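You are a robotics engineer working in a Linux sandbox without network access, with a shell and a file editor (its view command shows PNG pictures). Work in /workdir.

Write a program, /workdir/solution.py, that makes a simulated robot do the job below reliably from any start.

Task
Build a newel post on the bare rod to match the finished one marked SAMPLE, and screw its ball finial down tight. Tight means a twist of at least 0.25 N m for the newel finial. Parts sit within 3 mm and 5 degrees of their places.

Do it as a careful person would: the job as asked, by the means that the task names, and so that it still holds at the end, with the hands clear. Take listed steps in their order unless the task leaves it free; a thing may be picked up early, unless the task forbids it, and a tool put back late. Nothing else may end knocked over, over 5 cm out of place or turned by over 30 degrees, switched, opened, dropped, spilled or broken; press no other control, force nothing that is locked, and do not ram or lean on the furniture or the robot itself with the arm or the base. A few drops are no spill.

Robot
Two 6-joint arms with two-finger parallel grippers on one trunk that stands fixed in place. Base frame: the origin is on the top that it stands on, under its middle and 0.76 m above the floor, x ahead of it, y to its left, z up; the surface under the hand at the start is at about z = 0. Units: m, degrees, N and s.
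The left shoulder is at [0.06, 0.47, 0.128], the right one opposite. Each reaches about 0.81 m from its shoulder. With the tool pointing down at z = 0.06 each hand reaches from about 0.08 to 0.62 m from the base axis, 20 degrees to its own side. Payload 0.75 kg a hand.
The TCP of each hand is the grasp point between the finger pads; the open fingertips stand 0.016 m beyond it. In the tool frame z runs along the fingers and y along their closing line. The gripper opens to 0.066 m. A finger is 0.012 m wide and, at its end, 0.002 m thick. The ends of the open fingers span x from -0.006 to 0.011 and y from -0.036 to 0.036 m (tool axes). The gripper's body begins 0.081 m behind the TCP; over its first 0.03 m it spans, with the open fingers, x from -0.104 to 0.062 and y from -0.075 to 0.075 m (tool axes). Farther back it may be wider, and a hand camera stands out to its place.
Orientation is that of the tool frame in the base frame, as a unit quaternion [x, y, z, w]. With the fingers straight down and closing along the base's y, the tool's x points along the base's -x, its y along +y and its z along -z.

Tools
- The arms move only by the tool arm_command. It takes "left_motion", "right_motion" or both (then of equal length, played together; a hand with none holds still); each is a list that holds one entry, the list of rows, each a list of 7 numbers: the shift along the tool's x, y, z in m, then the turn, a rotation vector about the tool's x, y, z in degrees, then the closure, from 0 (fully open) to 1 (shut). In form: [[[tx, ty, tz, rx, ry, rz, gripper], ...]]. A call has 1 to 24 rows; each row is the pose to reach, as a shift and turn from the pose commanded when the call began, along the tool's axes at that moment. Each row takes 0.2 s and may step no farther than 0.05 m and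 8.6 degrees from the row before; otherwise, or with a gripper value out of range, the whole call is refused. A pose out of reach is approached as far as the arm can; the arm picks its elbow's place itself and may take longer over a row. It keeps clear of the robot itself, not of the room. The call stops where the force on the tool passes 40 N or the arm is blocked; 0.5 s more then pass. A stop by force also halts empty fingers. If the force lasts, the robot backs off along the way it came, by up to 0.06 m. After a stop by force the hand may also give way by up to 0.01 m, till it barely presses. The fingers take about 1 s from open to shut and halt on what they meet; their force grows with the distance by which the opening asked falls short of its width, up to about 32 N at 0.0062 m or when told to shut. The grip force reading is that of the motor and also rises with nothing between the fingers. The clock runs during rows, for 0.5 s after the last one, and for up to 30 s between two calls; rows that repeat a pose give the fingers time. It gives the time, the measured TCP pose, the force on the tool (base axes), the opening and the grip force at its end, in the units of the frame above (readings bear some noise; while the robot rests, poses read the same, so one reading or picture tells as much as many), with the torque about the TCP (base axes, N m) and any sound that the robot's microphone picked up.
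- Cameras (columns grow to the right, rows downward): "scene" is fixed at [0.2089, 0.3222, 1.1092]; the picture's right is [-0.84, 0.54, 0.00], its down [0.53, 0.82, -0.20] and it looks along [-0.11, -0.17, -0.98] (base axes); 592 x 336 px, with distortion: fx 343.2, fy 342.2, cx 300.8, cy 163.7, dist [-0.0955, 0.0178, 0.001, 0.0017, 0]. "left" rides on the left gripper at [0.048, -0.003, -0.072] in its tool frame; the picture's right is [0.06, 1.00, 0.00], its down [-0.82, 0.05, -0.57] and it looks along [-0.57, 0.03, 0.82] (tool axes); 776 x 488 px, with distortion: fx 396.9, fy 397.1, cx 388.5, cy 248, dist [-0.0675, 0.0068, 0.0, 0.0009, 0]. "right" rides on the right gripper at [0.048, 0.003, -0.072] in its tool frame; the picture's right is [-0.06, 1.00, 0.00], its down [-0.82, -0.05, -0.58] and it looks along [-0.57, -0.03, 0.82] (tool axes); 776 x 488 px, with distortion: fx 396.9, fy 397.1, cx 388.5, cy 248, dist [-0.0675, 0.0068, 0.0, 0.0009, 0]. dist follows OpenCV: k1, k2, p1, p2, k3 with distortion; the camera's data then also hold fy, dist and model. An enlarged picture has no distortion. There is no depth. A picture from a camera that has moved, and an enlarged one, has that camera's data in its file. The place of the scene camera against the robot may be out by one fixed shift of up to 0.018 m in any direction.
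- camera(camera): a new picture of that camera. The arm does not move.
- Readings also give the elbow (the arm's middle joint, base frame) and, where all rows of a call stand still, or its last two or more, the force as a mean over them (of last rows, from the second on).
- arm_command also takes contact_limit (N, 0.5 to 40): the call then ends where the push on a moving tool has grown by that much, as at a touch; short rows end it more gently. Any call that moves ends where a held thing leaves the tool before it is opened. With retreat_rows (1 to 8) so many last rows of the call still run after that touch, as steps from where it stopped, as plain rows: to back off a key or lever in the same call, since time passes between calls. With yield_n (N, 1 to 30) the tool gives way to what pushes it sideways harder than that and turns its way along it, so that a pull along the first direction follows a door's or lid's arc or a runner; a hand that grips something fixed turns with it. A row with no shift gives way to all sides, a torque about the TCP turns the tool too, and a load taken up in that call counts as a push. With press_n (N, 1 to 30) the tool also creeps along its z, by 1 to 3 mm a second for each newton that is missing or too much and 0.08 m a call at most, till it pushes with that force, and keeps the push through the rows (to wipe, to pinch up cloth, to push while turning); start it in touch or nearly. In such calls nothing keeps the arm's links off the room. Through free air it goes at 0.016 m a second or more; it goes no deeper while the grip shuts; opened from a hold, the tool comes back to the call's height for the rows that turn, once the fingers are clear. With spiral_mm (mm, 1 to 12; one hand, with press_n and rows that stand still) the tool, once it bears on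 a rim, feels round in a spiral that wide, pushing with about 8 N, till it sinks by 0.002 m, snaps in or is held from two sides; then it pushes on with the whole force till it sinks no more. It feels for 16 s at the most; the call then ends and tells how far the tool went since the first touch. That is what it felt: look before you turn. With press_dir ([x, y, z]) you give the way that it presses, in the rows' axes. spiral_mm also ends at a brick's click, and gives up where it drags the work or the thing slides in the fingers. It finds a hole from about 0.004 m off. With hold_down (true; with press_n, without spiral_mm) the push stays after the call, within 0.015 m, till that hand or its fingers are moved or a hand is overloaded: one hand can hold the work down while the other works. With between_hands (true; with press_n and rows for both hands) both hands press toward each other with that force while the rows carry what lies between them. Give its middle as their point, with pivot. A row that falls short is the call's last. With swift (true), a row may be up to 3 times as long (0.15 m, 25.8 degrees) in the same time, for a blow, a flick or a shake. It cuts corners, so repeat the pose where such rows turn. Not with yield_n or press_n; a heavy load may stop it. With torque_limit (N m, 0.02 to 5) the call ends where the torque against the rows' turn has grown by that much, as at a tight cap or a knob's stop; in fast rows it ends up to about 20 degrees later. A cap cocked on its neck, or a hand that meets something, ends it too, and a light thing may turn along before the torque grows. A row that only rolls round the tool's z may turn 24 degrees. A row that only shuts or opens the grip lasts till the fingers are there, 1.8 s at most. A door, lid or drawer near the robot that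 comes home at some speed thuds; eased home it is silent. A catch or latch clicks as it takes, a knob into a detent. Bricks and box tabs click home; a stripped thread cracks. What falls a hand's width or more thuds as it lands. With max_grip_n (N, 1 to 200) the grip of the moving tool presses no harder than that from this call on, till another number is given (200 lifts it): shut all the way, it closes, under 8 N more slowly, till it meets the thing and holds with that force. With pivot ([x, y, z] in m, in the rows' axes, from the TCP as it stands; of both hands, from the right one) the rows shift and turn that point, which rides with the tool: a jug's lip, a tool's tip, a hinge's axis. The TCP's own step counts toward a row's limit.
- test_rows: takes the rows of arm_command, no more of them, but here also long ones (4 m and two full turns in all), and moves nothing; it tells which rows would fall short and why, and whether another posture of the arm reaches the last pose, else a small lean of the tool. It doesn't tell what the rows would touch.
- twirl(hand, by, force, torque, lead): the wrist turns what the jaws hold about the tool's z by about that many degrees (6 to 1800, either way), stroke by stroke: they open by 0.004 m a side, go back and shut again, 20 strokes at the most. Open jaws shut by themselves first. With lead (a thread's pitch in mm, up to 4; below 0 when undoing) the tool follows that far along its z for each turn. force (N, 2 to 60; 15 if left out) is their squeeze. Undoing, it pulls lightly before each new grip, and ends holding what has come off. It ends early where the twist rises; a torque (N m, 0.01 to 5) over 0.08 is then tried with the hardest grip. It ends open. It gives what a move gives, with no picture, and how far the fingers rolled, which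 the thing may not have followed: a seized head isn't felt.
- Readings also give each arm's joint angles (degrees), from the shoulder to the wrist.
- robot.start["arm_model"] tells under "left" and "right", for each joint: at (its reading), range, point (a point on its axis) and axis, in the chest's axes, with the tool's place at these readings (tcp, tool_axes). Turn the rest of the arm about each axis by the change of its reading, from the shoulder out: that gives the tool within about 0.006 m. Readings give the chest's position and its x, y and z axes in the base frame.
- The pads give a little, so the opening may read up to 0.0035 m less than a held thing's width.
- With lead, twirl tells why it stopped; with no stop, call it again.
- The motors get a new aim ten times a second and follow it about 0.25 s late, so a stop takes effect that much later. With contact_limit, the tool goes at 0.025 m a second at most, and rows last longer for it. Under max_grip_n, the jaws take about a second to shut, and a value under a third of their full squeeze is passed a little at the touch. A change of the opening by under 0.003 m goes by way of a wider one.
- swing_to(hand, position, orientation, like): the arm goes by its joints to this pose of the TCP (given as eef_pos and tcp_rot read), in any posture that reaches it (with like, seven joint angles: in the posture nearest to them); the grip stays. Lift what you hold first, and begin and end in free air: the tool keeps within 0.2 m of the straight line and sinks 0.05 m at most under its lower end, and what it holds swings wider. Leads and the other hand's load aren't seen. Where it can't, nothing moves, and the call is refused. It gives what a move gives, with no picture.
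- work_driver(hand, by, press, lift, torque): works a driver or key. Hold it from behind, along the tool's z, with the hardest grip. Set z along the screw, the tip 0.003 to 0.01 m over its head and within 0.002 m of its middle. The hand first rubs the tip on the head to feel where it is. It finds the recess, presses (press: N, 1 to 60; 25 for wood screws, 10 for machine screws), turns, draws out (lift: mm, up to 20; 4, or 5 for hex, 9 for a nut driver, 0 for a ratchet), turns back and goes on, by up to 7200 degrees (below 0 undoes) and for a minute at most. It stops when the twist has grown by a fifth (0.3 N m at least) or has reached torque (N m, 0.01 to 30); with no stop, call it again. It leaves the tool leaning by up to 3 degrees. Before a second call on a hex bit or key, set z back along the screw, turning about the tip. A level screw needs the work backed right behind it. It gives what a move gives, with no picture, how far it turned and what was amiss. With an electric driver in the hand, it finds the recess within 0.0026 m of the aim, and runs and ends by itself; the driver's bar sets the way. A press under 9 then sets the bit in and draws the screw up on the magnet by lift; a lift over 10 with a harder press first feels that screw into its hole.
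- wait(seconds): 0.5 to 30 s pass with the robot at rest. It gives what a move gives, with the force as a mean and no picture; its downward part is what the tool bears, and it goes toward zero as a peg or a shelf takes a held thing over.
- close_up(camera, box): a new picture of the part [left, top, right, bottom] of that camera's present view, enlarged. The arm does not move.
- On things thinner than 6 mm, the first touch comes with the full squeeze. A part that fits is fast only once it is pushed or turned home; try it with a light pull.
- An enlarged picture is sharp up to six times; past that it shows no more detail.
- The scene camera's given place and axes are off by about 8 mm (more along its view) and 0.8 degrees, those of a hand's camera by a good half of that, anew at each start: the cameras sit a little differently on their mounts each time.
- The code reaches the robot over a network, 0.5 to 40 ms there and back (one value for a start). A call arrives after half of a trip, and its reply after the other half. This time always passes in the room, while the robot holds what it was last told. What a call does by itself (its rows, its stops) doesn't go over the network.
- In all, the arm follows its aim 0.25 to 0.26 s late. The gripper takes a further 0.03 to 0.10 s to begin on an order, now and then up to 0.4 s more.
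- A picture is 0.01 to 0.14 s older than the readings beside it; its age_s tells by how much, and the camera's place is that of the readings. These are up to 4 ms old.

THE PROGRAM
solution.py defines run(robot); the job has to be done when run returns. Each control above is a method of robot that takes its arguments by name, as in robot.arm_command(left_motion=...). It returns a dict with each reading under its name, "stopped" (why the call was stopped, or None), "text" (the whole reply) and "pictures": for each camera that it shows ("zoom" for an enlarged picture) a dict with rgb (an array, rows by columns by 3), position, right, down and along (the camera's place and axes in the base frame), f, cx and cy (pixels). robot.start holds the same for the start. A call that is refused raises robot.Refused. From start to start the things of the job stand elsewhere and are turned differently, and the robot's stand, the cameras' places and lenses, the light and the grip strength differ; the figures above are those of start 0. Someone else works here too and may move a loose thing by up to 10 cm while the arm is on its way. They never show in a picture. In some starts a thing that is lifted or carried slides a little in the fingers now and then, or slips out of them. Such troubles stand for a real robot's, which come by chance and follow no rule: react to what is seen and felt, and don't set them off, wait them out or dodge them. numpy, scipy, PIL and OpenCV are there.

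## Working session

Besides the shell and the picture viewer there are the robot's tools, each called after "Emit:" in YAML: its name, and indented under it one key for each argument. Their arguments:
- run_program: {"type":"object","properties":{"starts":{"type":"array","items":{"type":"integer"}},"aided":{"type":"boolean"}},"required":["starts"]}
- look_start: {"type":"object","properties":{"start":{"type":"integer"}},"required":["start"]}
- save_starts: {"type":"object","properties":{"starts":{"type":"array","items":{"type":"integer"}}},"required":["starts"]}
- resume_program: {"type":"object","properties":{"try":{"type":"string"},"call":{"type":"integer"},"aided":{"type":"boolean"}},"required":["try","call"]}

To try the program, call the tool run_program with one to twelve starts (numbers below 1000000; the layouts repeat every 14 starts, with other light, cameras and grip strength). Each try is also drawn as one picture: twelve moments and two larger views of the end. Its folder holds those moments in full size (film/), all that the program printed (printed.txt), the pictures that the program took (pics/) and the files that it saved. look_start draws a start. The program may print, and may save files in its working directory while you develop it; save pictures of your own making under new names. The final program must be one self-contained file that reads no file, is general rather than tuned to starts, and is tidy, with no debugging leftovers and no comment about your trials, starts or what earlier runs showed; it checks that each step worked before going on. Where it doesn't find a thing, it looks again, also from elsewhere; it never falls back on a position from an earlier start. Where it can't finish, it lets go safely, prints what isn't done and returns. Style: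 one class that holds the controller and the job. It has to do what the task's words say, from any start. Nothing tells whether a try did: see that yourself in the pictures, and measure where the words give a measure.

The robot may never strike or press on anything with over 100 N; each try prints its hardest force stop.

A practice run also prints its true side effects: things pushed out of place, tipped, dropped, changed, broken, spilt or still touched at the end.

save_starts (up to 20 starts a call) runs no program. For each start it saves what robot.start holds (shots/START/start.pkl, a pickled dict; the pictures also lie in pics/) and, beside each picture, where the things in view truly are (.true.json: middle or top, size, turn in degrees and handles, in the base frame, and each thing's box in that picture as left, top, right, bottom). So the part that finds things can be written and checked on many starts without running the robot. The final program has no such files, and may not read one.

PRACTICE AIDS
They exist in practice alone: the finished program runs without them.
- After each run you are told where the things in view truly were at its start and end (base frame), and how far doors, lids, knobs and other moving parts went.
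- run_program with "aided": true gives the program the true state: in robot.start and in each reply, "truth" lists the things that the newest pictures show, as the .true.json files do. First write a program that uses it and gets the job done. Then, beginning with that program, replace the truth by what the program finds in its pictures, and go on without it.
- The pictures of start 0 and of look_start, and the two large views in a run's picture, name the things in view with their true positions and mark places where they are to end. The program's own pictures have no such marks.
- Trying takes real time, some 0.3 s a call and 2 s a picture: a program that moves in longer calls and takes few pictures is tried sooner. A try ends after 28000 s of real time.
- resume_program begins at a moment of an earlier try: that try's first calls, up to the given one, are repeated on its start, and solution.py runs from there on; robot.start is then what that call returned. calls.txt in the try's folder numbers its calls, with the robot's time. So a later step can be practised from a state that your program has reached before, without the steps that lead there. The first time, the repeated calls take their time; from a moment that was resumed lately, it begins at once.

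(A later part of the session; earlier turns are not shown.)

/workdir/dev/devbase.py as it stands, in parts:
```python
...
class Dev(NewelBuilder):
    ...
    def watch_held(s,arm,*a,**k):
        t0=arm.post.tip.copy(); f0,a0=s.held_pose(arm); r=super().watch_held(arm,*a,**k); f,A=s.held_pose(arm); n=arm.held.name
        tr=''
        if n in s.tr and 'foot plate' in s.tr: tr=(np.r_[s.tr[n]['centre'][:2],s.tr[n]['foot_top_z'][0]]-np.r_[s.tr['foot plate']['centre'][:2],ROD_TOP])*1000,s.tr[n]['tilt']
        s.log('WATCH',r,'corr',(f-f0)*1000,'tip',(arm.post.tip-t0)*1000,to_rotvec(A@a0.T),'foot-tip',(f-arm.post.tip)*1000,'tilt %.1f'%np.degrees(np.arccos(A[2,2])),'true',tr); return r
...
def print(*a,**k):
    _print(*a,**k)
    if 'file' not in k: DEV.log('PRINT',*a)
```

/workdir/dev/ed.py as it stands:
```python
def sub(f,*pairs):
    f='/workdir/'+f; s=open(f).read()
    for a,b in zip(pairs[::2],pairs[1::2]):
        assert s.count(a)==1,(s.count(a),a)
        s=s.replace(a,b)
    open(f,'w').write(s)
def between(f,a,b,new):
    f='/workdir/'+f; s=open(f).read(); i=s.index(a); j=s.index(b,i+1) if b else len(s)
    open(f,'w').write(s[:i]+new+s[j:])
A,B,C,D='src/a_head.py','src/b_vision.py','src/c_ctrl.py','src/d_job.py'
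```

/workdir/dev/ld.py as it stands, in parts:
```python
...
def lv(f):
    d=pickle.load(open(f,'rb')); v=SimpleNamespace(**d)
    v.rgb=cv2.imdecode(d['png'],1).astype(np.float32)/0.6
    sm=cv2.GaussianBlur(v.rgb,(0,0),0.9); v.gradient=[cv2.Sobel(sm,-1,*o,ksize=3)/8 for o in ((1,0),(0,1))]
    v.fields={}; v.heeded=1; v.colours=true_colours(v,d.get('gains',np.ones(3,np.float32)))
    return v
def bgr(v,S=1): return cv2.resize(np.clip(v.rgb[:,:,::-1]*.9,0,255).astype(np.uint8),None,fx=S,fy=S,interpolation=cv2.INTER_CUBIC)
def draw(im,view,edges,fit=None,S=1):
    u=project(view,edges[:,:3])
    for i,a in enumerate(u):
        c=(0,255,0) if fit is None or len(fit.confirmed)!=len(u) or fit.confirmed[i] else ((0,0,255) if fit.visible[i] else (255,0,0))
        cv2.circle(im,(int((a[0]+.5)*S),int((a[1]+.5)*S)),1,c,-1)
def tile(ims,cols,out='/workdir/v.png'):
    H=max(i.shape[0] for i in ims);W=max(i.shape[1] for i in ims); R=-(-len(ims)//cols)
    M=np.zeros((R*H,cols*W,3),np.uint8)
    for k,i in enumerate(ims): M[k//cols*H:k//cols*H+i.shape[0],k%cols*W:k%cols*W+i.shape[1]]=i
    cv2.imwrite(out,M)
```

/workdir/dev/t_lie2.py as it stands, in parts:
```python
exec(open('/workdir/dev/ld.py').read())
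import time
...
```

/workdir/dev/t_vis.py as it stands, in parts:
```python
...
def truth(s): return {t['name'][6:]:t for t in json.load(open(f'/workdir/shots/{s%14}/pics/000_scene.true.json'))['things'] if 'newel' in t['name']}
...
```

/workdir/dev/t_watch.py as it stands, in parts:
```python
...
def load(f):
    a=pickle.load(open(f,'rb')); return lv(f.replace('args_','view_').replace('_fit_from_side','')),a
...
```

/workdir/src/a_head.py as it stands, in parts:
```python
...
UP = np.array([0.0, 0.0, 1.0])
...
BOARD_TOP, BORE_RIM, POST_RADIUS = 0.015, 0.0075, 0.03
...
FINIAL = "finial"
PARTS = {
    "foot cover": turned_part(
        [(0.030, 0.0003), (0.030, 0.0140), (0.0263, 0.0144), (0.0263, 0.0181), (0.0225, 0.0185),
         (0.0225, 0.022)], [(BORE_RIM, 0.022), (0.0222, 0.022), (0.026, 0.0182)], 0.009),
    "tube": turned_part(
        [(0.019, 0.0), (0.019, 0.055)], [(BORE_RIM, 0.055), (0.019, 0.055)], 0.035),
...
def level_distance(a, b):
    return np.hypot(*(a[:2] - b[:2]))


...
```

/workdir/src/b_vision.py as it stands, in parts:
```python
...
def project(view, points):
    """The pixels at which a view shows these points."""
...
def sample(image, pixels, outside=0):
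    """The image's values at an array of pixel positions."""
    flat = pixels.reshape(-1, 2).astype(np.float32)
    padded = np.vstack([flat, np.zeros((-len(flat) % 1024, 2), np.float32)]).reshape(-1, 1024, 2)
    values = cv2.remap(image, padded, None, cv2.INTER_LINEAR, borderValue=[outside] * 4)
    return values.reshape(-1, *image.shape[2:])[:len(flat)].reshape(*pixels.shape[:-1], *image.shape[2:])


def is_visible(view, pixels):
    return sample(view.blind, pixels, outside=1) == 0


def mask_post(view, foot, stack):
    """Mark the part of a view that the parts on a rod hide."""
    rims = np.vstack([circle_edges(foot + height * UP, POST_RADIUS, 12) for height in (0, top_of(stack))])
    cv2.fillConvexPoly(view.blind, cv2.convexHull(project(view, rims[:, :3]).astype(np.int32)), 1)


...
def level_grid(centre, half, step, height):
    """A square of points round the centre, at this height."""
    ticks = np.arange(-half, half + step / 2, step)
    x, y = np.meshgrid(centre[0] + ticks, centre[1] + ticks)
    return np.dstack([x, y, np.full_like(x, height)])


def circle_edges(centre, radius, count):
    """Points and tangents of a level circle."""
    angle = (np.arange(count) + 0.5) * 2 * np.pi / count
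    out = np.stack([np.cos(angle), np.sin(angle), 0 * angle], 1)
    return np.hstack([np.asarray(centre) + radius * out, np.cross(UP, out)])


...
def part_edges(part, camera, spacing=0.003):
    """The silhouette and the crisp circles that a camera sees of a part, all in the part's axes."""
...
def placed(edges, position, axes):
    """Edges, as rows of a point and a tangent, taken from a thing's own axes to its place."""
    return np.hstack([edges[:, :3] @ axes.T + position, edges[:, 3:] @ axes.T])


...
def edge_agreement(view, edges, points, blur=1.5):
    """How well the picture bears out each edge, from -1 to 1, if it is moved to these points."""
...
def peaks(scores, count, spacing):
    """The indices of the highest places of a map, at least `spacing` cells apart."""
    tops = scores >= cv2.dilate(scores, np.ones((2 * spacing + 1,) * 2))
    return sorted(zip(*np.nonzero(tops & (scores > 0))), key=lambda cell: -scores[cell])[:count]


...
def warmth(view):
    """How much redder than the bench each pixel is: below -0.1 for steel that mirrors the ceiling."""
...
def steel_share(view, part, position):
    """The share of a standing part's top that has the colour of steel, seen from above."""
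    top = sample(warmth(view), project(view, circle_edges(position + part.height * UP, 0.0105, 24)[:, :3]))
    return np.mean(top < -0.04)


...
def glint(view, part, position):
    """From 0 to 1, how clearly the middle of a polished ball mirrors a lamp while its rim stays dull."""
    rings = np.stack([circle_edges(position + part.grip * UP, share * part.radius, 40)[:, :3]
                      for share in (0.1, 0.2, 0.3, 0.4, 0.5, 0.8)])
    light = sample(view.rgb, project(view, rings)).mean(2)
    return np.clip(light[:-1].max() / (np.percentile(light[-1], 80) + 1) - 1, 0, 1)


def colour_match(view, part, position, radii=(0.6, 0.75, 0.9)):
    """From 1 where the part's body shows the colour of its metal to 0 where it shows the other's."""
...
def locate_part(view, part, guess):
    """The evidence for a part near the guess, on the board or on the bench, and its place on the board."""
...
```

```bash
cd /workdir && grep -v "fit_post\|survey\|park\|travel\|free_hand>rise\|free_hand>set" runs/048_start1124/dev.log | cut -c1-140 | sed -n 12,100p
```

```text
324 fit_standing [177.7 136.7  13.8] 0.85 col 1.0
325 pick>approach>settle l t 466.8 p [180.5 143.6  54.4] az -105 lean 44.1 F [-7.9, 6.3, 1.5] Mz 0.23 w 65.5 0.0  
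326 pick>set_jaws l t 468.5 p [181.3 142.   55.4] az -105 lean 44.2 F [-4.6, 3.1, 1.8] Mz 0.08 w 45.8 32.6 {'max_grip_n': 200} 
328 pick>rise l t 470.7 p [180.4 141.8 194.6] az -105 lean 44.1 F [1.7, -0.7, -9.3] Mz 0.23 w 45.8 33.0  
329 TRUTH ('finial', [0.174, 0.134, 0.184], 0, -83.0)
329 TOPPLE [ 61.9 180.7  15. ] 293
333 topple>free_hand l t 481.7 p [ 62.3 186.5  63.2] az 106 lean -31.6 F [-2.0, -0.7, 6.1] Mz 0.25 w 45.8 33.0  
334 topple>free_hand l t 484.2 p [ 61.2 183.   48.2] az 107 lean -33.1 F [-3.4, 2.0, 17.1] Mz 0.33 w 45.8 33.6 {'contact_limit': 20} 
336 MOVED finial [0.061, 0.175, 0.037] -> [0.102, 0.186, 0.037] tilt 76 yaw -180.0
337 TRUTH ('finial', [0.102, 0.186, 0.037], 76, -180.0)
337 ===== finial real 56
343 LOOSE {'finial': ([110, 203, 15], 18)}
343 PLAN finial rod az -136 grip -125 44 room 23.8
345 pick>approach l t 505.7 p [117. 208. 158.] az -125 lean 44.1 F [2.0, 1.4, 5.5] Mz -0.24 w 63.5 0.1  
346 fit_standing [107.2 194.1   2.7] 0.69 col 1.0
346 fit_lying [107.2 194.3  13.5] 0.72 az -90
346 PRINT Setback: the finial lies on its side.
350 RIGHTING foot -90 left grip -90 25 stand [149.5 306.8  15. ] upright down 15 -51 jaw tilt -0 0.4s
353 right_finial>pick>approach l t 528.2 p [108.4 200.8 144.3] az -90 lean 24.4 F [-1.4, 0.7, 6.6] Mz -0.04 w 63.5 0.0  
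354 fit_lying [106.7 189.2   4.1] 0.57 az -89
355 right_finial>pick>approach l t 531.3 p [108.2 195.3  89. ] az -90 lean 24.7 F [-0.3, 0.5, 7.3] Mz -0.06 w 63.5 0.0 {'contact_limit': 20}
356 fit_lying [105.  190.9  16.3] 0.70 az -90
357 right_finial>pick>approach l t 533.1 p [107.  196.5  66.3] az -89 lean 24.8 F [2.5, 0.1, 7.9] Mz -0.04 w 63.5 0.1 {'contact_limit': 20} 
358 fit_lying [104.5 190.9  15.6] 0.73 az -90
359 right_finial>pick>approach l t 535.1 p [105.5 197.7  45.9] az -89 lean 24.8 F [1.5, -0.6, 7.5] Mz -0.09 w 63.5 0.1 {'contact_limit': 20}
360 fit_lying [104.2 190.7  15.1] 0.73 az -90
361 right_finial>pick>approach>settle l t 536.2 p [106.8 197.8  44.8] az -89 lean 24.8 F [-0.8, 0.3, 5.7] Mz -0.07 w 63.5 0.1  
362 right_finial>pick>approach>settle l t 537.0 p [106.1 197.6  48.9] az -90 lean 25.5 F [1.9, -11.2, -3.2] Mz -0.04 w 63.5 0.1  
363 right_finial>pick>approach>settle l t 537.8 p [105.3 196.   47.1] az -90 lean 25.3 F [-0.1, 11.1, 1.1] Mz -0.03 w 63.5 0.0  
364 right_finial>pick>set_jaws l t 539.5 p [105.4 194.8  47.1] az -90 lean 25.5 F [-1.1, 4.3, 2.6] Mz -0.11 w 46.1 33.1 {'max_grip_n': 200} 
365 right_finial>pick>rise l t 541.6 p [102.3 195.1 195.5] az -90 lean 25.8 F [1.4, -2.1, -9.1] Mz 0.01 w 46.1 32.9  
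369 right_finial>free_hand l t 555.9 p [158.3 307.8  77.8] az 15 lean -50.5 F [2.7, -0.8, 5.7] Mz 0.0 w 46.1 32.8  
370 right_finial>free_hand l t 558.6 p [154.8 311.   56.4] az 15 lean -50.7 F [2.5, -1.8, 4.8] Mz -0.1 w 46.1 32.9 {'contact_limit': 20} 
379 LOOSE {'finial': ([334, 358, 15], 193)}
379 PLAN finial rod az -136 grip -55 44 room 14.3
381 pick>approach l t 582.4 p [328.  364.5 156.5] az -55 lean 43.7 F [-0.1, 1.5, 6.4] Mz -0.21 w 63.0 0.2  
382 fit_standing [338.9 354.   15. ] 0.37 col 1.0
382 PRINT Setback: the finial isn't where it was.
386 LOOSE {'finial': ([431, 437, 15], 312)}
386 PLAN finial rod az -136 grip -45 44 room 36.5
388 pick>approach l t 593.0 p [427.5 440.6 154.4] az -45 lean 44.0 F [-0.2, 0.6, 5.4] Mz -0.24 w 63.1 0.0  
389 fit_standing [439.8 445.2   5.8] 1.00 col 1.0
389 fit_lying [439.7 445.2  18.1] 0.60 az 0
390 pick>approach l t 597.3 p [433.3 451.9 101.1] az -45 lean 44.2 F [2.2, 0.6, 5.8] Mz -0.26 w 63.1 0.1 {'contact_limit': 20} 
391 fit_standing [438.3 447.8  11.2] 0.92 col 1.0
392 pick>approach l t 599.3 p [430.9 454.2  76.3] az -45 lean 44.3 F [2.2, -0.4, 6.4] Mz -0.28 w 63.1 0.1 {'contact_limit': 20} 
393 fit_standing [437.8 448.    4.3] 0.96 col 1.0
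394 pick>approach l t 601.7 p [434.9 455.2  69.2] az -44 lean 45.5 F [0.6, 0.7, 6.0] Mz 0.11 w 63.1 0.0 {'contact_limit': 20} stopped in row
394 PRINT Setback: the left arm was stopped: stopped in row 6 (left hand): the force on the tool changed by as much as was asked; the comman
398 LOOSE {'finial': ([436, 449, 15], 322)}
398 PLAN finial rod az -136 grip -65 44 room 36.5
400 pick>approach l t 611.9 p [431.5 454.5 155.3] az -65 lean 43.7 F [0.2, 1.7, 6.4] Mz -0.23 w 63.1 0.1  
401 fit_standing [441.7 448.5  13. ] 0.92 col 1.0
401 fit_lying [441.4 448.5  19.3] 0.59 az 170
402 pick>approach l t 615.9 p [437.9 453.8  96.9] az -66 lean 44.0 F [2.5, 0.4, 5.4] Mz -0.28 w 63.1 0.0 {'contact_limit': 20} 
403 fit_standing [440.6 450.   10. ] 0.92 col 1.0
404 pick>approach l t 617.7 p [437.5 459.7  76. ] az -65 lean 43.8 F [1.5, 1.4, 5.0] Mz -0.28 w 63.1 0.2 {'contact_limit': 20} 
405 fit_standing [440.6 450.8   4. ] 0.96 col 1.0
406 pick>approach l t 619.9 p [436.3 462.4  55.3] az -65 lean 44.0 F [1.2, 0.4, 5.0] Mz -0.22 w 63.1 0.1 {'contact_limit': 20} 
407 fit_standing [440.2 451.3  -1.7] 0.96 col 1.0
408 pick>approach l t 621.9 p [438.  460.3  40.5] az -65 lean 44.1 F [0.1, 2.2, 8.1] Mz -0.1 w 63.1 0.1 {'contact_limit': 20} 
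409 fit_standing [439.8 452.   -2.9] 0.65 col 1.0
410 pick>approach>settle l t 622.9 p [437.9 460.3  40.4] az -65 lean 44.1 F [-2.5, 1.0, 11.5] Mz 0.16 w 63.1 0.0  
411 pick>approach>settle l t 623.6 p [437.9 460.3  40.2] az -65 lean 44.1 F [0.1, 3.2, 12.5] Mz 0.22 w 63.1 0.1  
412 pick>approach>settle l t 624.4 p [437.9 460.3  40.1] az -65 lean 44.0 F [0.3, 2.8, 13.0] Mz 0.25 w 63.1 0.0  
413 pick>approach>settle l t 625.1 p [437.8 460.3  40. ] az -65 lean 44.0 F [-0.1, 2.8, 14.2] Mz 0.23 w 63.1 0.1  
414 pick>set_jaws l t 627.2 p [437.9 460.1  39.8] az -65 lean 43.9 F [1.4, 2.7, 14.2] Mz 0.32 w 0.0 23.6 {'max_grip_n': 200} 
414 PRINT Setback: the jaws closed to 0 mm on the finial.
418 LOOSE {'finial': ([440, 452, -3], 327)}
418 PLAN finial rod az -136 grip -80 44 room 18.6
420 pick>approach l t 639.4 p [437.8 461.2 138.7] az -80 lean 43.9 F [1.8, 1.0, 5.4] Mz -0.25 w 65.5 0.1  
421 fit_standing [442.  453.1  19.2] 0.88 col 1.0
421 fit_lying [445.9 447.2   0.3] 0.53 az 58
422 pick>approach l t 643.2 p [442.5 456.   81.6] az -80 lean 43.8 F [1.6, 1.8, 5.5] Mz -0.26 w 65.5 0.1 {'contact_limit': 20} 
423 fit_standing [443.1 450.8  -2. ] 0.89 col 1.0
424 pick>approach l t 645.2 p [441.3 459.7  56.2] az -80 lean 43.9 F [3.4, 1.5, 5.4] Mz -0.24 w 65.5 0.0 {'contact_limit': 20} 
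425 fit_standing [443.  451.6  -0.9] 0.96 col 1.0
426 pick>approach l t 647.2 p [442.9 460.8  43. ] az -80 lean 43.8 F [2.3, 1.1, 14.1] Mz -0.25 w 65.5 0.1 {'contact_limit': 20} 
427 fit_standing [442.8 452.1  -3.6] 0.72 col 1.0
428 pick>approach>settle l t 648.6 p [444.2 461.2  43. ] az -80 lean 43.8 F [4.7, 1.8, 17.9] Mz -0.35 w 65.5 0.0  
429 pick>approach>settle l t 649.6 p [444.1 460.7  43.1] az -80 lean 43.9 F [2.0, -0.9, 19.0] Mz 0.01 w 65.5 0.2  
430 pick>approach>settle l t 650.5 p [443.  460.7  42.9] az -80 lean 43.7 F [1.8, -2.3, 22.1] Mz 0.05 w 65.5 0.0  
431 pick>approach>settle l t 651.4 p [443.2 460.5  43.1] az -80 lean 43.9 F [0.4, 0.2, 23.1] Mz -0.3 w 65.5 0.0  
432 pick>set_jaws l t 653.6 p [443.3 460.5  43.1] az -80 lean 43.9 F [1.9, 0.3, 23.8] Mz -0.36 w 0.0 24.5 {'max_grip_n': 200} 
432 PRINT Setback: the jaws closed to 0 mm on the finial.
436 LOOSE {'finial': ([443, 452, -4], 329)}
436 PLAN finial rod az -136 grip -25 44 room 17.9
438 pick>approach l t 665.6 p [435.8 457.3 135.7] az -25 lean 43.6 F [0.6, 1.5, 6.4] Mz -0.21 w 62.9 0.1  
439 fit_standing [438.3 447.4  20. ] 0.96 col 1.0
```

```bash
cd /workdir && ls runs/048_start1124 | grep "view_3[4-9]._survey" | tr '\n' ' '; grep "^37[0-9] " runs/048_start1124/dev.log | cut -c1-110; python3 - <<'E'
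exec(open('/workdir/dev/ld.py').read())
ims=[]
for f in sorted(glob.glob('/workdir/runs/048_start1124/view_3[78]*survey*')):
    v=lv(f); part=PARTS[FINIAL]; im=bgr(v)
    for g in ((.150,.3085),(.334,.358),(.441,.45)):
        g=np.array([*g,.015]); e,p=locate_part(v,part,g)
        edges=placed(part_edges(part,v.position-p,.002),p,np.eye(3)); ag=edge_agreement(v,edges,edges[:,:3],1.0)
        print(f[-25:-18],p*1000,'ev %.3f'%e,'agree %.2f glint %.2f steel %.2f col %.2f'%(ag.mean(),glint(v,part,p),steel_share(v,part,p),colour_match(v,part,p,(0.6,0.75,0.9,1.0,1.1))))
        draw(im,v,edges[::3])
    ims.append(im)
tile(ims[:4],2)
E
```

```text
view_341_survey-survey.pkl view_343_survey-survey.pkl view_375_survey-survey.pkl view_377_survey-survey.pkl view_379_survey-survey.pkl view_386_survey-survey.pkl view_398_survey-survey.pkl 370 right_finial>free_hand l t 558.6 p [154.8 311.   56.4] az 15 lean -50.7 F [2.5, -1.8, 4.8] Mz -0.1 w 46.1 
371 right_finial>free_hand>set_jaws l t 560.1 p [154.7 310.9  55.6] az 15 lean -50.5 F [2.7, -2.4, 4.2] Mz 0.0
372 right_finial>free_hand>rise l t 562.9 p [153.  310.9 270.1] az 15 lean -50.7 F [0.9, -0.9, -7.7] Mz 0.18 w
373 survey>survey>travel l t 568.2 p [160.5 318.  281.8] az -173 lean 27.0 F [7.9, -1.8, 6.4] Mz -0.21 w 65.9 
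374 survey>survey>travel l t 571.2 p [166.2 325.1 291. ] az -96 lean 40.2 F [6.2, -1.0, 7.7] Mz -0.19 w 65.9 0
376 survey>survey>travel l t 574.1 p [177.5 303.7 287.5] az -141 lean 40.1 F [-7.7, 2.4, -8.6] Mz 0.2 w 65.9 0
378 survey>survey>travel l t 577.2 p [209.1 379.3 290.4] az -74 lean 40.6 F [6.4, 2.5, 6.8] Mz -0.22 w 65.9 0.
379 LOOSE {'finial': ([334, 358, 15], 193)}
379 PLAN finial rod az -136 grip -55 44 room 14.3
iew_375 [149.5 312.5  15. ] ev 0.037 agree 0.18 glint 1.00 steel 0.79 col 1.00
iew_375 [335.5 354.   15. ] ev 0.042 agree 0.10 glint 0.70 steel 1.00 col 1.00Traceback (most recent call last):
  File "<stdin>", line 6, in <module>
  File "<string>", line 801, in locate_part
  File "<string>", line 801, in <genexpr>
  File "<string>", line 746, in evidence_for
  File "<string>", line 550, in edge_agreement
  File "<string>", line 360, in sample
cv2.error: OpenCV(4.12.0) /io/opencv/modules/imgproc/src/imgwarp.cpp:1703: error: (-215:Assertion failed) !_map1.empty() in function 'remap'
```

View /workdir/v.png

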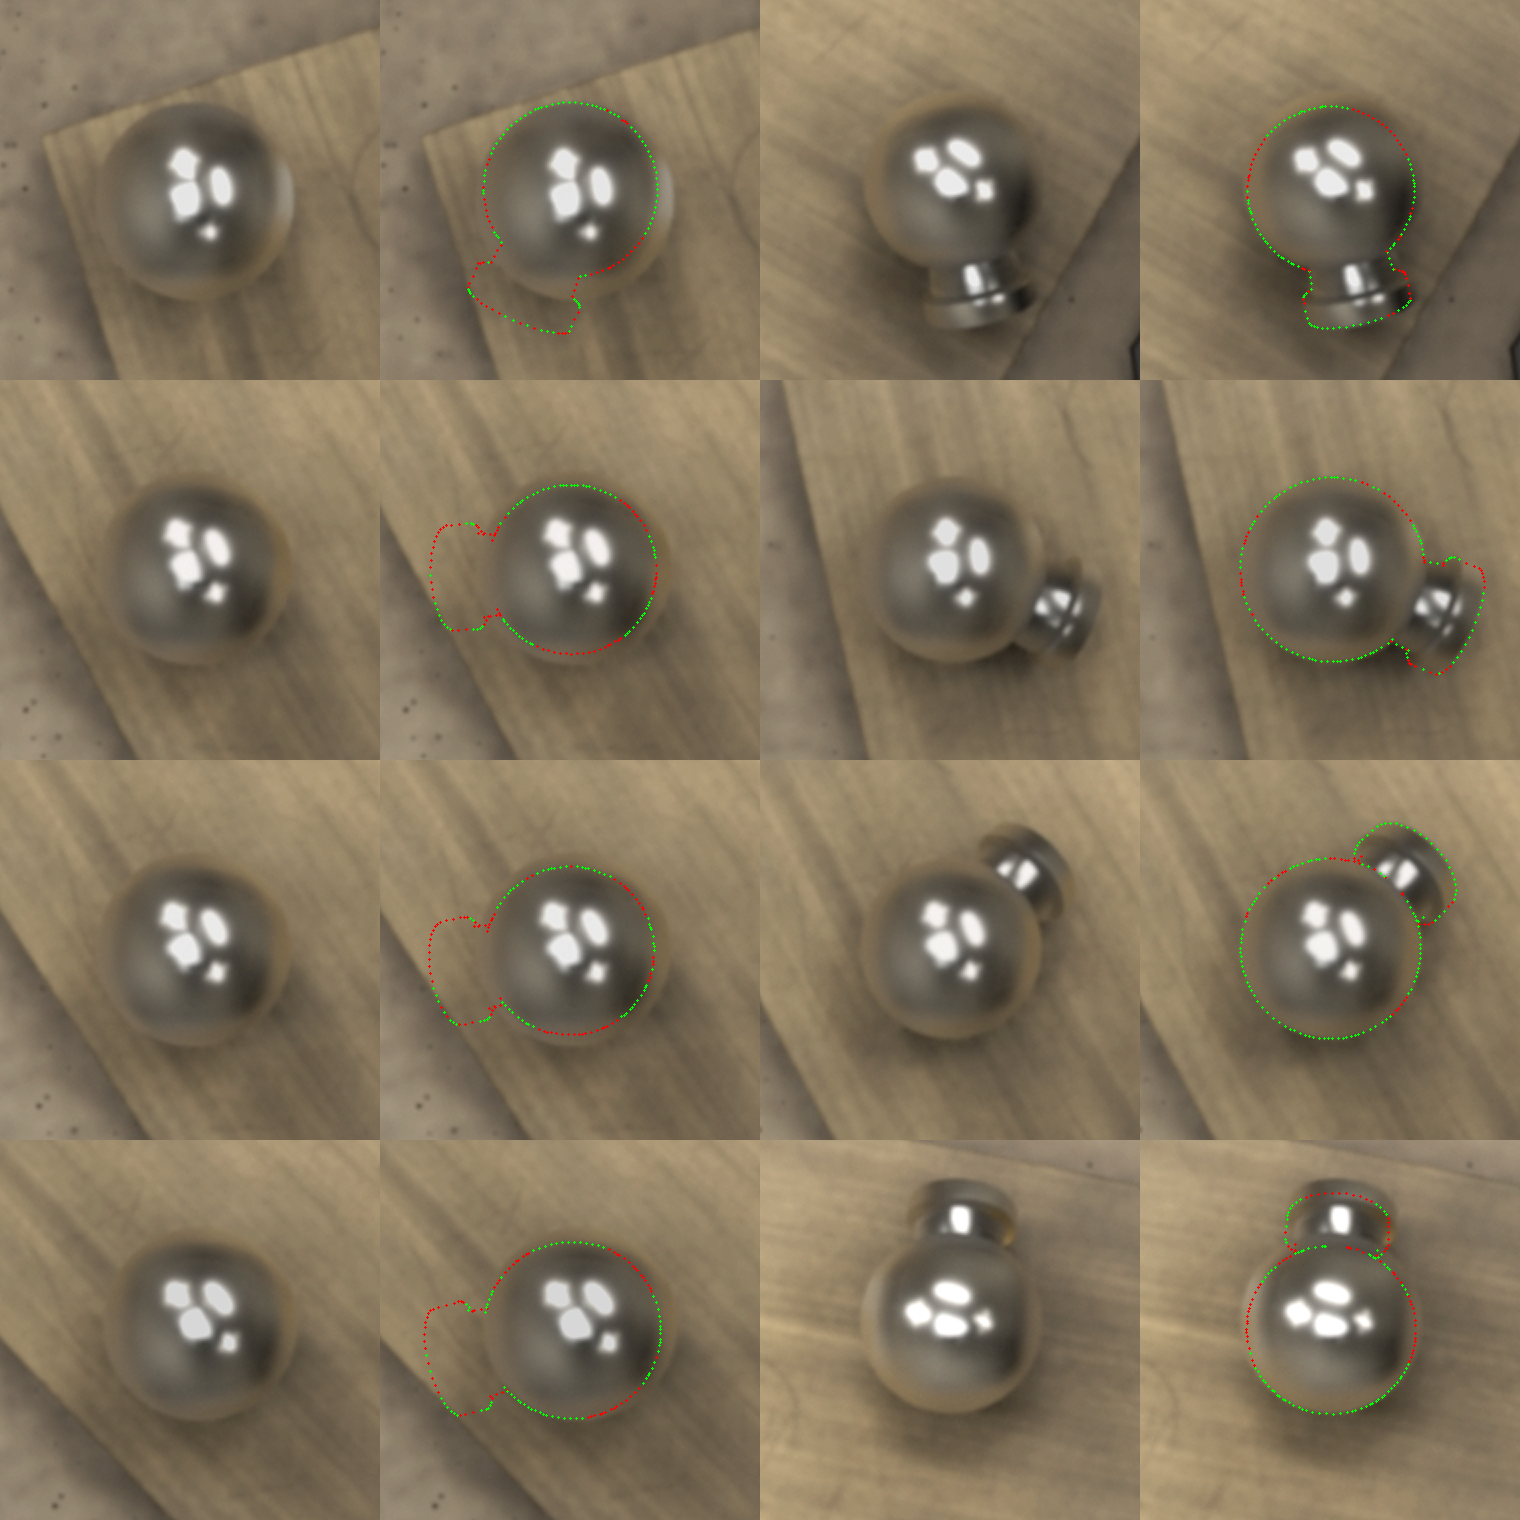

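```bash
cd /workdir && python3 - <<'E'
exec(open('/workdir/dev/ed.py').read())
sub(B,'np.zeros((-len(flat) % 1024, 2), np.float32)','np.zeros((1024 - len(flat) % 1024, 2), np.float32)')
E
python3 - <<'E'
exec(open('/workdir/dev/ld.py').read())
ims=[]
for f in sorted(glob.glob('/workdir/runs/048_start1124/view_3[78]*survey*')):
    v=lv(f); part=PARTS[FINIAL]; im=bgr(v)
    for g in ((.150,.3085),(.334,.358),(.441,.45)):
        g=np.array([*g,.015]); e,p=locate_part(v,part,g)
        edges=placed(part_edges(part,v.position-p,.002),p,np.eye(3)); ag=edge_agreement(v,edges,edges[:,:3],1.0)
        print(f[-25:-18],p*1000,'ev %.3f'%e,'agree %.2f glint %.2f steel %.2f col %.2f'%(ag.mean(),glint(v,part,p),steel_share(v,part,p),colour_match(v,part,p,(0.6,0.75,0.9,1.0,1.1))))
        draw(im,v,edges[::6])
    ims.append(im)
tile(ims[:4],2)
E
```

```text
iew_375 [149.5 312.5  15. ] ev 0.037 agree 0.18 glint 1.00 steel 0.79 col 1.00
iew_375 [335.5 354.   15. ] ev 0.042 agree 0.10 glint 0.70 steel 1.00 col 1.00
iew_375 [437. 446.  15.] ev 0.000 agree 0.00 glint 0.00 steel 1.00 col 1.00
iew_377 [153.5 312.   15. ] ev 0.047 agree 0.24 glint 1.00 steel 1.00 col 1.00
iew_377 [338. 354.  15.] ev 0.020 agree 0.10 glint 0.73 steel 0.79 col 1.00
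iew_377 [437. 446.  15.] ev 0.000 agree 0.00 glint 0.00 steel 0.00 col 1.00
iew_379 [146.  312.5  15. ] ev 0.038 agree 0.13 glint 1.00 steel 0.71 col 1.00
iew_379 [334.  357.5  15. ] ev 0.066 agree 0.25 glint 1.00 steel 1.00 col 1.00
iew_379 [437. 446.  15.] ev 0.000 agree 0.00 glint 0.00 steel 0.08 col 1.00
iew_386 [146.  304.5  15. ] ev 0.040 agree 0.00 glint 1.00 steel 1.00 col 1.00
iew_386 [336.  357.5  15. ] ev 0.043 agree 0.15 glint 1.00 steel 0.92 col 1.00
iew_386 [437. 446.  15.] ev 0.000 agree 0.22 glint 0.08 steel 1.00 col 1.00
```

View /workdir/v.png

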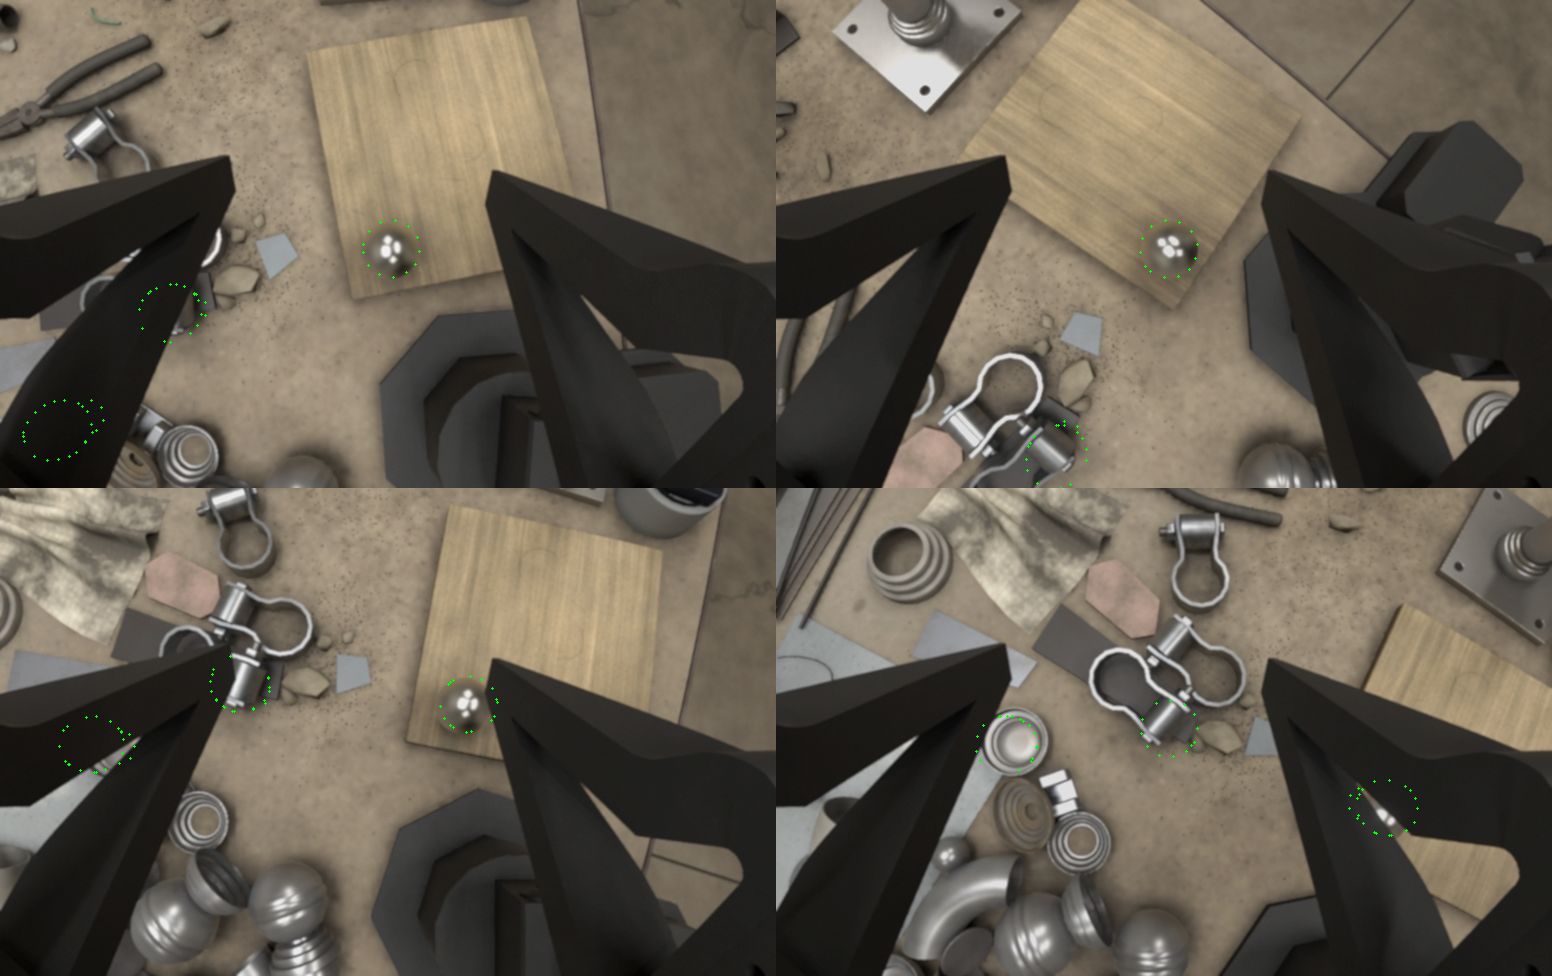

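```bash
cd /workdir && cat > dev/t_ball.py <<'E'
# rectified patches of the finial and of the best false candidates in survey views
exec(open('/workdir/dev/ld.py').read())
from multiprocessing import Pool
part=PARTS[FINIAL]
def true_place(v):
    t=v.truth.get(FINIAL)
    if t is None or t['centre'][2]>.06: return None
    return np.array([*t['centre'][:2],BOARD_TOP]),t['tilt']
def one(f):
    v=lv(f); tp=true_place(v)
    if tp is None: return []
    pl=v.truth['foot plate']['centre']; mask_post(v,np.array([*pl[:2],0]),v.stack); mask_post(v,np.array([.13,-.31,0]),list(PARTS))
    centre=v.position+v.axes[:,2]*(BOARD_TOP-v.position[2])/v.axes[2,2]; reach=.22
    grid=level_grid(centre,reach,0.002,BOARD_TOP); rings=circle_edges(part.grip*UP,part.radius,20)
    sc=edge_agreement(v,placed(rings,centre,np.eye(3)),grid[:,:,None]+rings[:,:3]).mean(2)*(np.linalg.norm((grid-centre)[...,:2],axis=2)<reach)
    out=[]
    for k,cell in enumerate(peaks(sc.astype(np.float32),25,12)):
        e,p=locate_part(v,part,grid[cell]); out.append((f,k,e,p,level_distance(p,tp[0]),tp[1]))
    out.append((f,-1,0,tp[0],float(is_visible(v,project(v,circle_edges(tp[0]+part.grip*UP,.028,12)[:,:3])).all()),tp[1]))
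    return out
fs=[]
for d in sorted(glob.glob('/workdir/runs/03[1-6]_*')+glob.glob('/workdir/runs/04[6-9]_*')):
    a=sorted(glob.glob(d+'/view_*survey*.pkl')); fs+=a if '047' in d or '048' in d else a[:1]+a[3:4]+a[-2:]
R=sum(Pool(2).map(one,fs,4),[]); pickle.dump(R,open('/workdir/dev/ball_cands.pkl','wb'))
vis={r[0] for r in R if r[1]<0 and r[4]}
pos={f:max([(r[2],r[1]) for r in R if r[0]==f and r[1]>=0 and r[4]<.02],default=(0,99)) for f in vis}
print(len(fs),len(vis),'pos ev pct',np.percentile([p[0] for p in pos.values()],[0,2,5,10,25,50])*1000,'rank>=12',sum(p[1]>=12 for p in pos.values()))
neg=sorted([r[2] for r in R if r[1]>=0 and r[4]>.03])[::-1]; print('neg',np.array(neg[:40:3])*1000)
E
time OMP_NUM_THREADS=1 python3 dev/t_ball.py && python3 - <<'E'
exec(open('/workdir/dev/ld.py').read())
R=pickle.load(open('/workdir/dev/ball_cands.pkl','rb')); part=PARTS[FINIAL]
vis={r[0] for r in R if r[1]<0 and r[4]}
pos=sorted([max([r for r in R if r[0]==f and r[1]>=0 and r[4]<.02],key=lambda r:r[2],default=next(r for r in R if r[0]==f and r[1]<0)) for f in vis],key=lambda r:r[2])
neg=sorted([r for r in R if r[1]>=0 and r[4]>.03],key=lambda r:-r[2])
ims=[]
for r in pos[:20]+pos[20::len(pos)//20][:20]+neg[:30]:
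    v=lv(r[0]); im=sample(v.colours,project(v,level_grid(r[3],.04,.0006,r[3][2]+part.grip)))
    im=np.ascontiguousarray(np.clip(im[:,:,::-1]*.9,0,255).astype(np.uint8)); cv2.putText(im,'%d'%(r[2]*1000),(2,14),0,.5,(0,255,0)); ims.append(im)
tile(ims,10)
E
```

```text
284 180 pos ev pct [ 0.  25.2 43.3 51.7 60.  74.1] rank>=12 3
neg [127.2 107.5  73.7  70.8  66.2  63.8  62.5  59.9  53.5  53.3  52.1  50.8  50.1  47.8]
real	2m0.757s
user	3m34.642s
sys	0m15.858s
```

View /workdir/v.png

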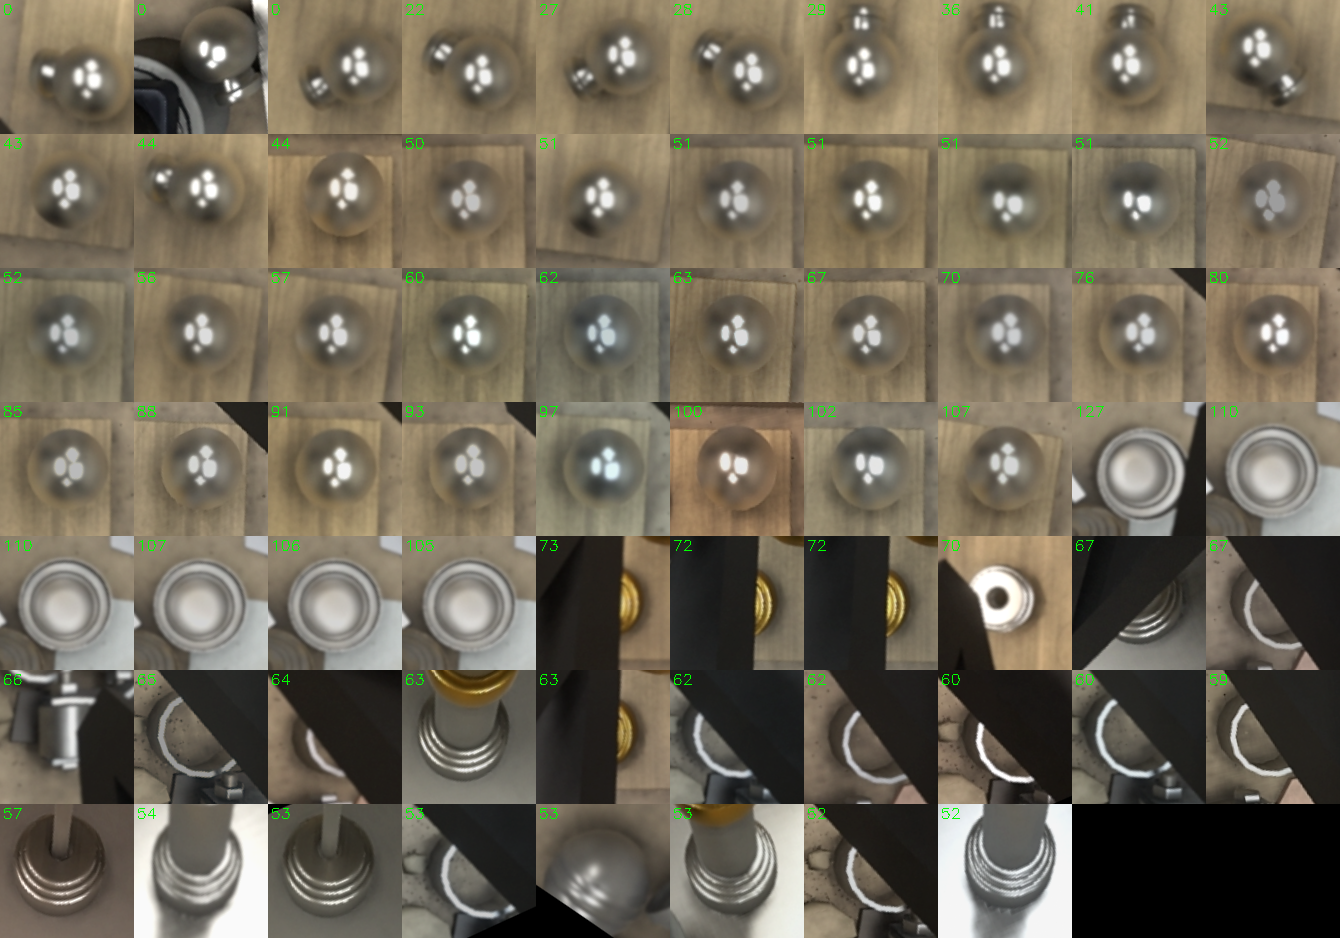

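```bash
cd /workdir && cat > dev/t_ball2.py <<'E'
exec(open('/workdir/dev/ld.py').read())
from multiprocessing import Pool
part=PARTS[FINIAL]
def feats(view,centre,half):
    step=.0015
    grid=level_grid(centre,half+.024,step,BOARD_TOP); px=project(view,grid+part.grip*UP)
    light=sample(view.rgb,px).mean(2)*is_visible(view,px); warm=sample(warmth(view),px)
    t=np.arange(-16,17)*step; r=np.hypot(*np.meshgrid(t,t))/part.radius
    def ring(a,b): return ((r>=a)&(r<b)).astype(np.uint8)
    def mean(im,a,b): k=ring(a,b).astype(np.float32); return cv2.filter2D(im,-1,k/k.sum())
    sm=cv2.GaussianBlur(light,(0,0),1.0)
    F=dict(core=mean(light,0,.3),top=cv2.dilate(light,ring(0,.3)),inner=mean(light,.5,.65),ring=mean(light,.55,.85),hi=cv2.dilate(sm,ring(.6,.85)),lo=cv2.erode(sm,ring(.6,.85)),
           sd=np.sqrt(np.maximum(mean(light**2,.55,.85)-mean(light,.55,.85)**2,0)),warm=mean(warm.astype(np.float32),.3,.55),out=mean(light,.9,1.0),vis=mean(is_visible(view,px).astype(np.float32),0,.85))
    return grid,F
def one(f):
    v=lv(f); t=v.truth.get(FINIAL)
    if t is None or t['centre'][2]>.06: return []
    tp=np.array([*t['centre'][:2],BOARD_TOP])
    pl=v.truth['foot plate']['centre']; mask_post(v,np.array([*pl[:2],0]),v.stack); mask_post(v,np.array([.13,-.31,0]),list(PARTS))
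    centre=v.position+v.axes[:,2]*(BOARD_TOP-v.position[2])/v.axes[2,2]
    grid,F=feats(v,centre,.25); sc=(F['core']/(F['ring']+2*F['sd']+10)*(F['vis']>.8)).astype(np.float32)
    vis=is_visible(v,project(v,circle_edges(tp+part.grip*UP,.028,12)[:,:3])).all() and level_distance(tp,centre)<.22
    return [(f,grid[c],level_distance(grid[c],tp),vis,t['tilt'],{k:float(m[c]) for k,m in F.items()}) for c in peaks(sc,20,10)]
fs=sorted({r[0] for r in pickle.load(open('/workdir/dev/ball_cands.pkl','rb'))})
pickle.dump(sum(Pool(2).map(one,fs,4),[]),open('/workdir/dev/ball_feats.pkl','wb'))
E
time OMP_NUM_THREADS=1 python3 dev/t_ball2.py && cat > dev/t_ball3.py <<'E'
exec(open('/workdir/dev/ld.py').read())
np.set_printoptions(precision=2)
R=pickle.load(open('/workdir/dev/ball_feats.pkl','rb')); part=PARTS[FINIAL]
S=lambda F:F['core']/(F['ring']+2*F['sd']+10)
vis={r[0] for r in R if r[3]}
pos=[max([r for r in R if r[0]==f and r[2]<.022],key=lambda r:S(r[5]),default=None) for f in vis]; print(len(vis),'missed',sum(p is None for p in pos)); pos=[p for p in pos if p]
neg=[r for r in R if r[2]>.035]
G={'S':S,'core/ring':lambda F:F['core']/F['ring'],'top/hi':lambda F:F['top']/F['hi'],'sd/ring':lambda F:F['sd']/F['ring'],'hi/lo':lambda F:F['hi']/(F['lo']+5),'warm':lambda F:F['warm'],'ring':lambda F:F['ring'],'core':lambda F:F['core'],'vis':lambda F:F['vis']}
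for k,g in G.items(): print(k,np.percentile([g(r[5]) for r in pos],[0,2,10,50,90,98,100]),np.percentile([g(r[5]) for r in sorted(neg,key=lambda r:-S(r[5]))[:200]],[2,10,50,90,98]))
print('dist',np.percentile([r[2] for r in pos if r[4]<20],[50,90,100])*1000)
exec(sys.argv[1])
pos.sort(key=lambda r:T(r[5])); neg.sort(key=lambda r:-T(r[5]))
print(np.array([T(r[5]) for r in pos[:20:2]]),np.median([T(r[5]) for r in pos]),np.array([T(r[5]) for r in neg[:60:6]]))
ims=[]
for r in pos[:10]+neg[:30]:
    v=lv(r[0]); im=sample(v.colours,project(v,level_grid(r[1],.04,.0006,r[1][2]+part.grip)))
    im=np.ascontiguousarray(np.clip(im[:,:,::-1]*.9,0,255).astype(np.uint8)); cv2.putText(im,'%.2f'%T(r[5]),(2,14),0,.5,(0,255,0)); ims.append(im)
tile(ims,10)
E
python3 dev/t_ball3.py "T=S"
```

```text
180 missed 0
S [1.19 1.25 1.37 1.51 1.65 1.69 1.75] [1.   1.01 1.06 1.17 1.34]
core/ring [1.56 1.68 1.84 2.07 2.26 2.32 2.96] [1.35 1.4  1.61 2.43 2.98]
top/hi [1.39 1.45 1.67 1.96 2.21 2.27 2.31] [1.06 1.15 1.36 1.77 2.01]
sd/ring [0.1  0.1  0.11 0.13 0.16 0.2  0.35] [0.07 0.13 0.2  0.47 0.84]
hi/lo [1.4  1.43 1.47 1.61 1.87 2.5  5.2 ] [ 1.28  1.49  2.75  5.58 30.21]
warm [-0.18 -0.17 -0.17 -0.14 -0.12 -0.11 -0.1 ] [-0.22 -0.19 -0.12  0.37  0.86]
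ring [ 76.92  94.31  97.29 101.54 106.04 107.36 109.24] [ 51.47  69.04 131.43 147.68 161.75]
core [164.64 173.9  188.56 209.57 229.31 238.32 242.49] [140.18 155.65 202.96 230.14 249.88]
vis [1. 1. 1. 1. 1. 1. 1.] [0.81 1.   1.   1.   1.  ]
dist [ 4.81  8.82 14.42]
[1.19 1.21 1.26 1.28 1.31 1.32 1.34 1.35 1.37 1.37] 1.5087568574654628 [1.49 1.2  1.19 1.18 1.17 1.15 1.15 1.13 1.12 1.11]
real	0m18.778s
user	0m32.955s
sys	0m2.657s
```

View /workdir/v.png

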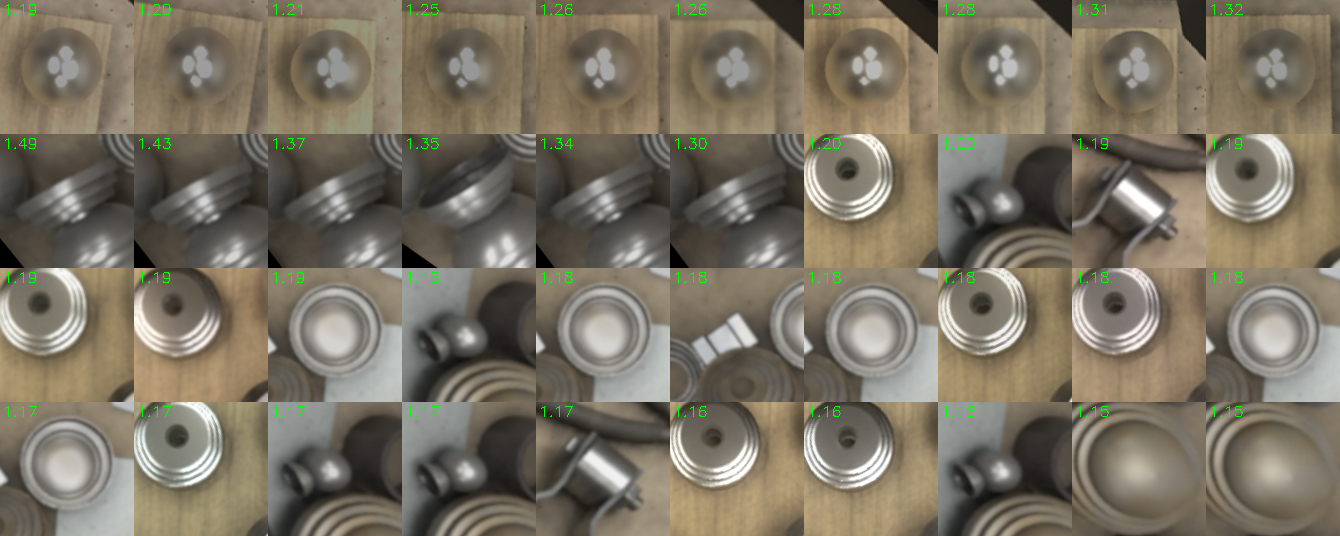

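```bash
cd /workdir && for t in "(F['core']-F['ring'])/(F['hi']-F['lo']+20)" "(F['core']-F['hi'])/(F['hi']-F['lo']+20)" "(F['core']-F['hi'])/(F['hi']-F['lo']+20)*np.clip(-F['warm']/.09,0,1)*(F['vis']>.99)" "np.clip((F['core']/F['hi']-1.1)/.3,0,1)*np.clip((3.2-F['hi']/(F['lo']+5))/1.2,0,1)*np.clip(-F['warm']/.09,0,1)" "(F['top']-F['hi'])/(F['hi']-F['lo']+20)*np.clip(-F['warm']/.09,0,1)" "(F['top']-F['hi'])/(F['sd']*4+20)*np.clip(-F['warm']/.09,0,1)*np.clip(F['lo']/55,0,1)" "(F['core']-F['hi'])/(F['hi']-F['lo']+10)*np.clip(-F['warm']/.09,0,1)*np.clip(F['lo']/60,0,1)"; do python3 dev/t_ball3.py "T=lambda F:$t" | tail -1; done
```

```text
[0.91 0.95 1.03 1.07 1.1  1.11 1.13 1.14 1.14 1.16] 1.4561737319647876 [1.18 1.02 0.95 0.83 0.77 0.73 0.71 0.68 0.67 0.66]
[0.5  0.65 0.67 0.7  0.72 0.74 0.74 0.75 0.76 0.8 ] 1.0795678444813035 [0.75 0.67 0.6  0.48 0.4  0.34 0.31 0.27 0.26 0.25]
[0.5  0.65 0.67 0.7  0.72 0.74 0.74 0.75 0.76 0.8 ] 1.0795678444813035 [0.75 0.61 0.44 0.34 0.31 0.27 0.25 0.23 0.21 0.2 ]
[0.   0.55 0.61 0.76 0.83 0.88 0.93 0.97 1.   1.  ] 1.0 [0.94 0.62 0.41 0.27 0.2  0.14 0.1  0.08 0.06 0.05]
[0.71 0.83 0.86 0.99 1.02 1.05 1.07 1.1  1.11 1.12] 1.6710721503880006 [1.38 1.17 0.97 0.86 0.82 0.8  0.76 0.72 0.69 0.66]
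[0.54 0.74 0.83 0.89 0.96 1.02 1.07 1.09 1.1  1.14] 1.6394833874254942 [1.29 1.   0.85 0.82 0.75 0.74 0.72 0.7  0.66 0.64]
[0.25 0.71 0.74 0.78 0.8  0.8  0.83 0.83 0.84 0.85] 1.2469333930197561 [0.87 0.69 0.44 0.39 0.35 0.29 0.26 0.23 0.21 0.2 ]
```

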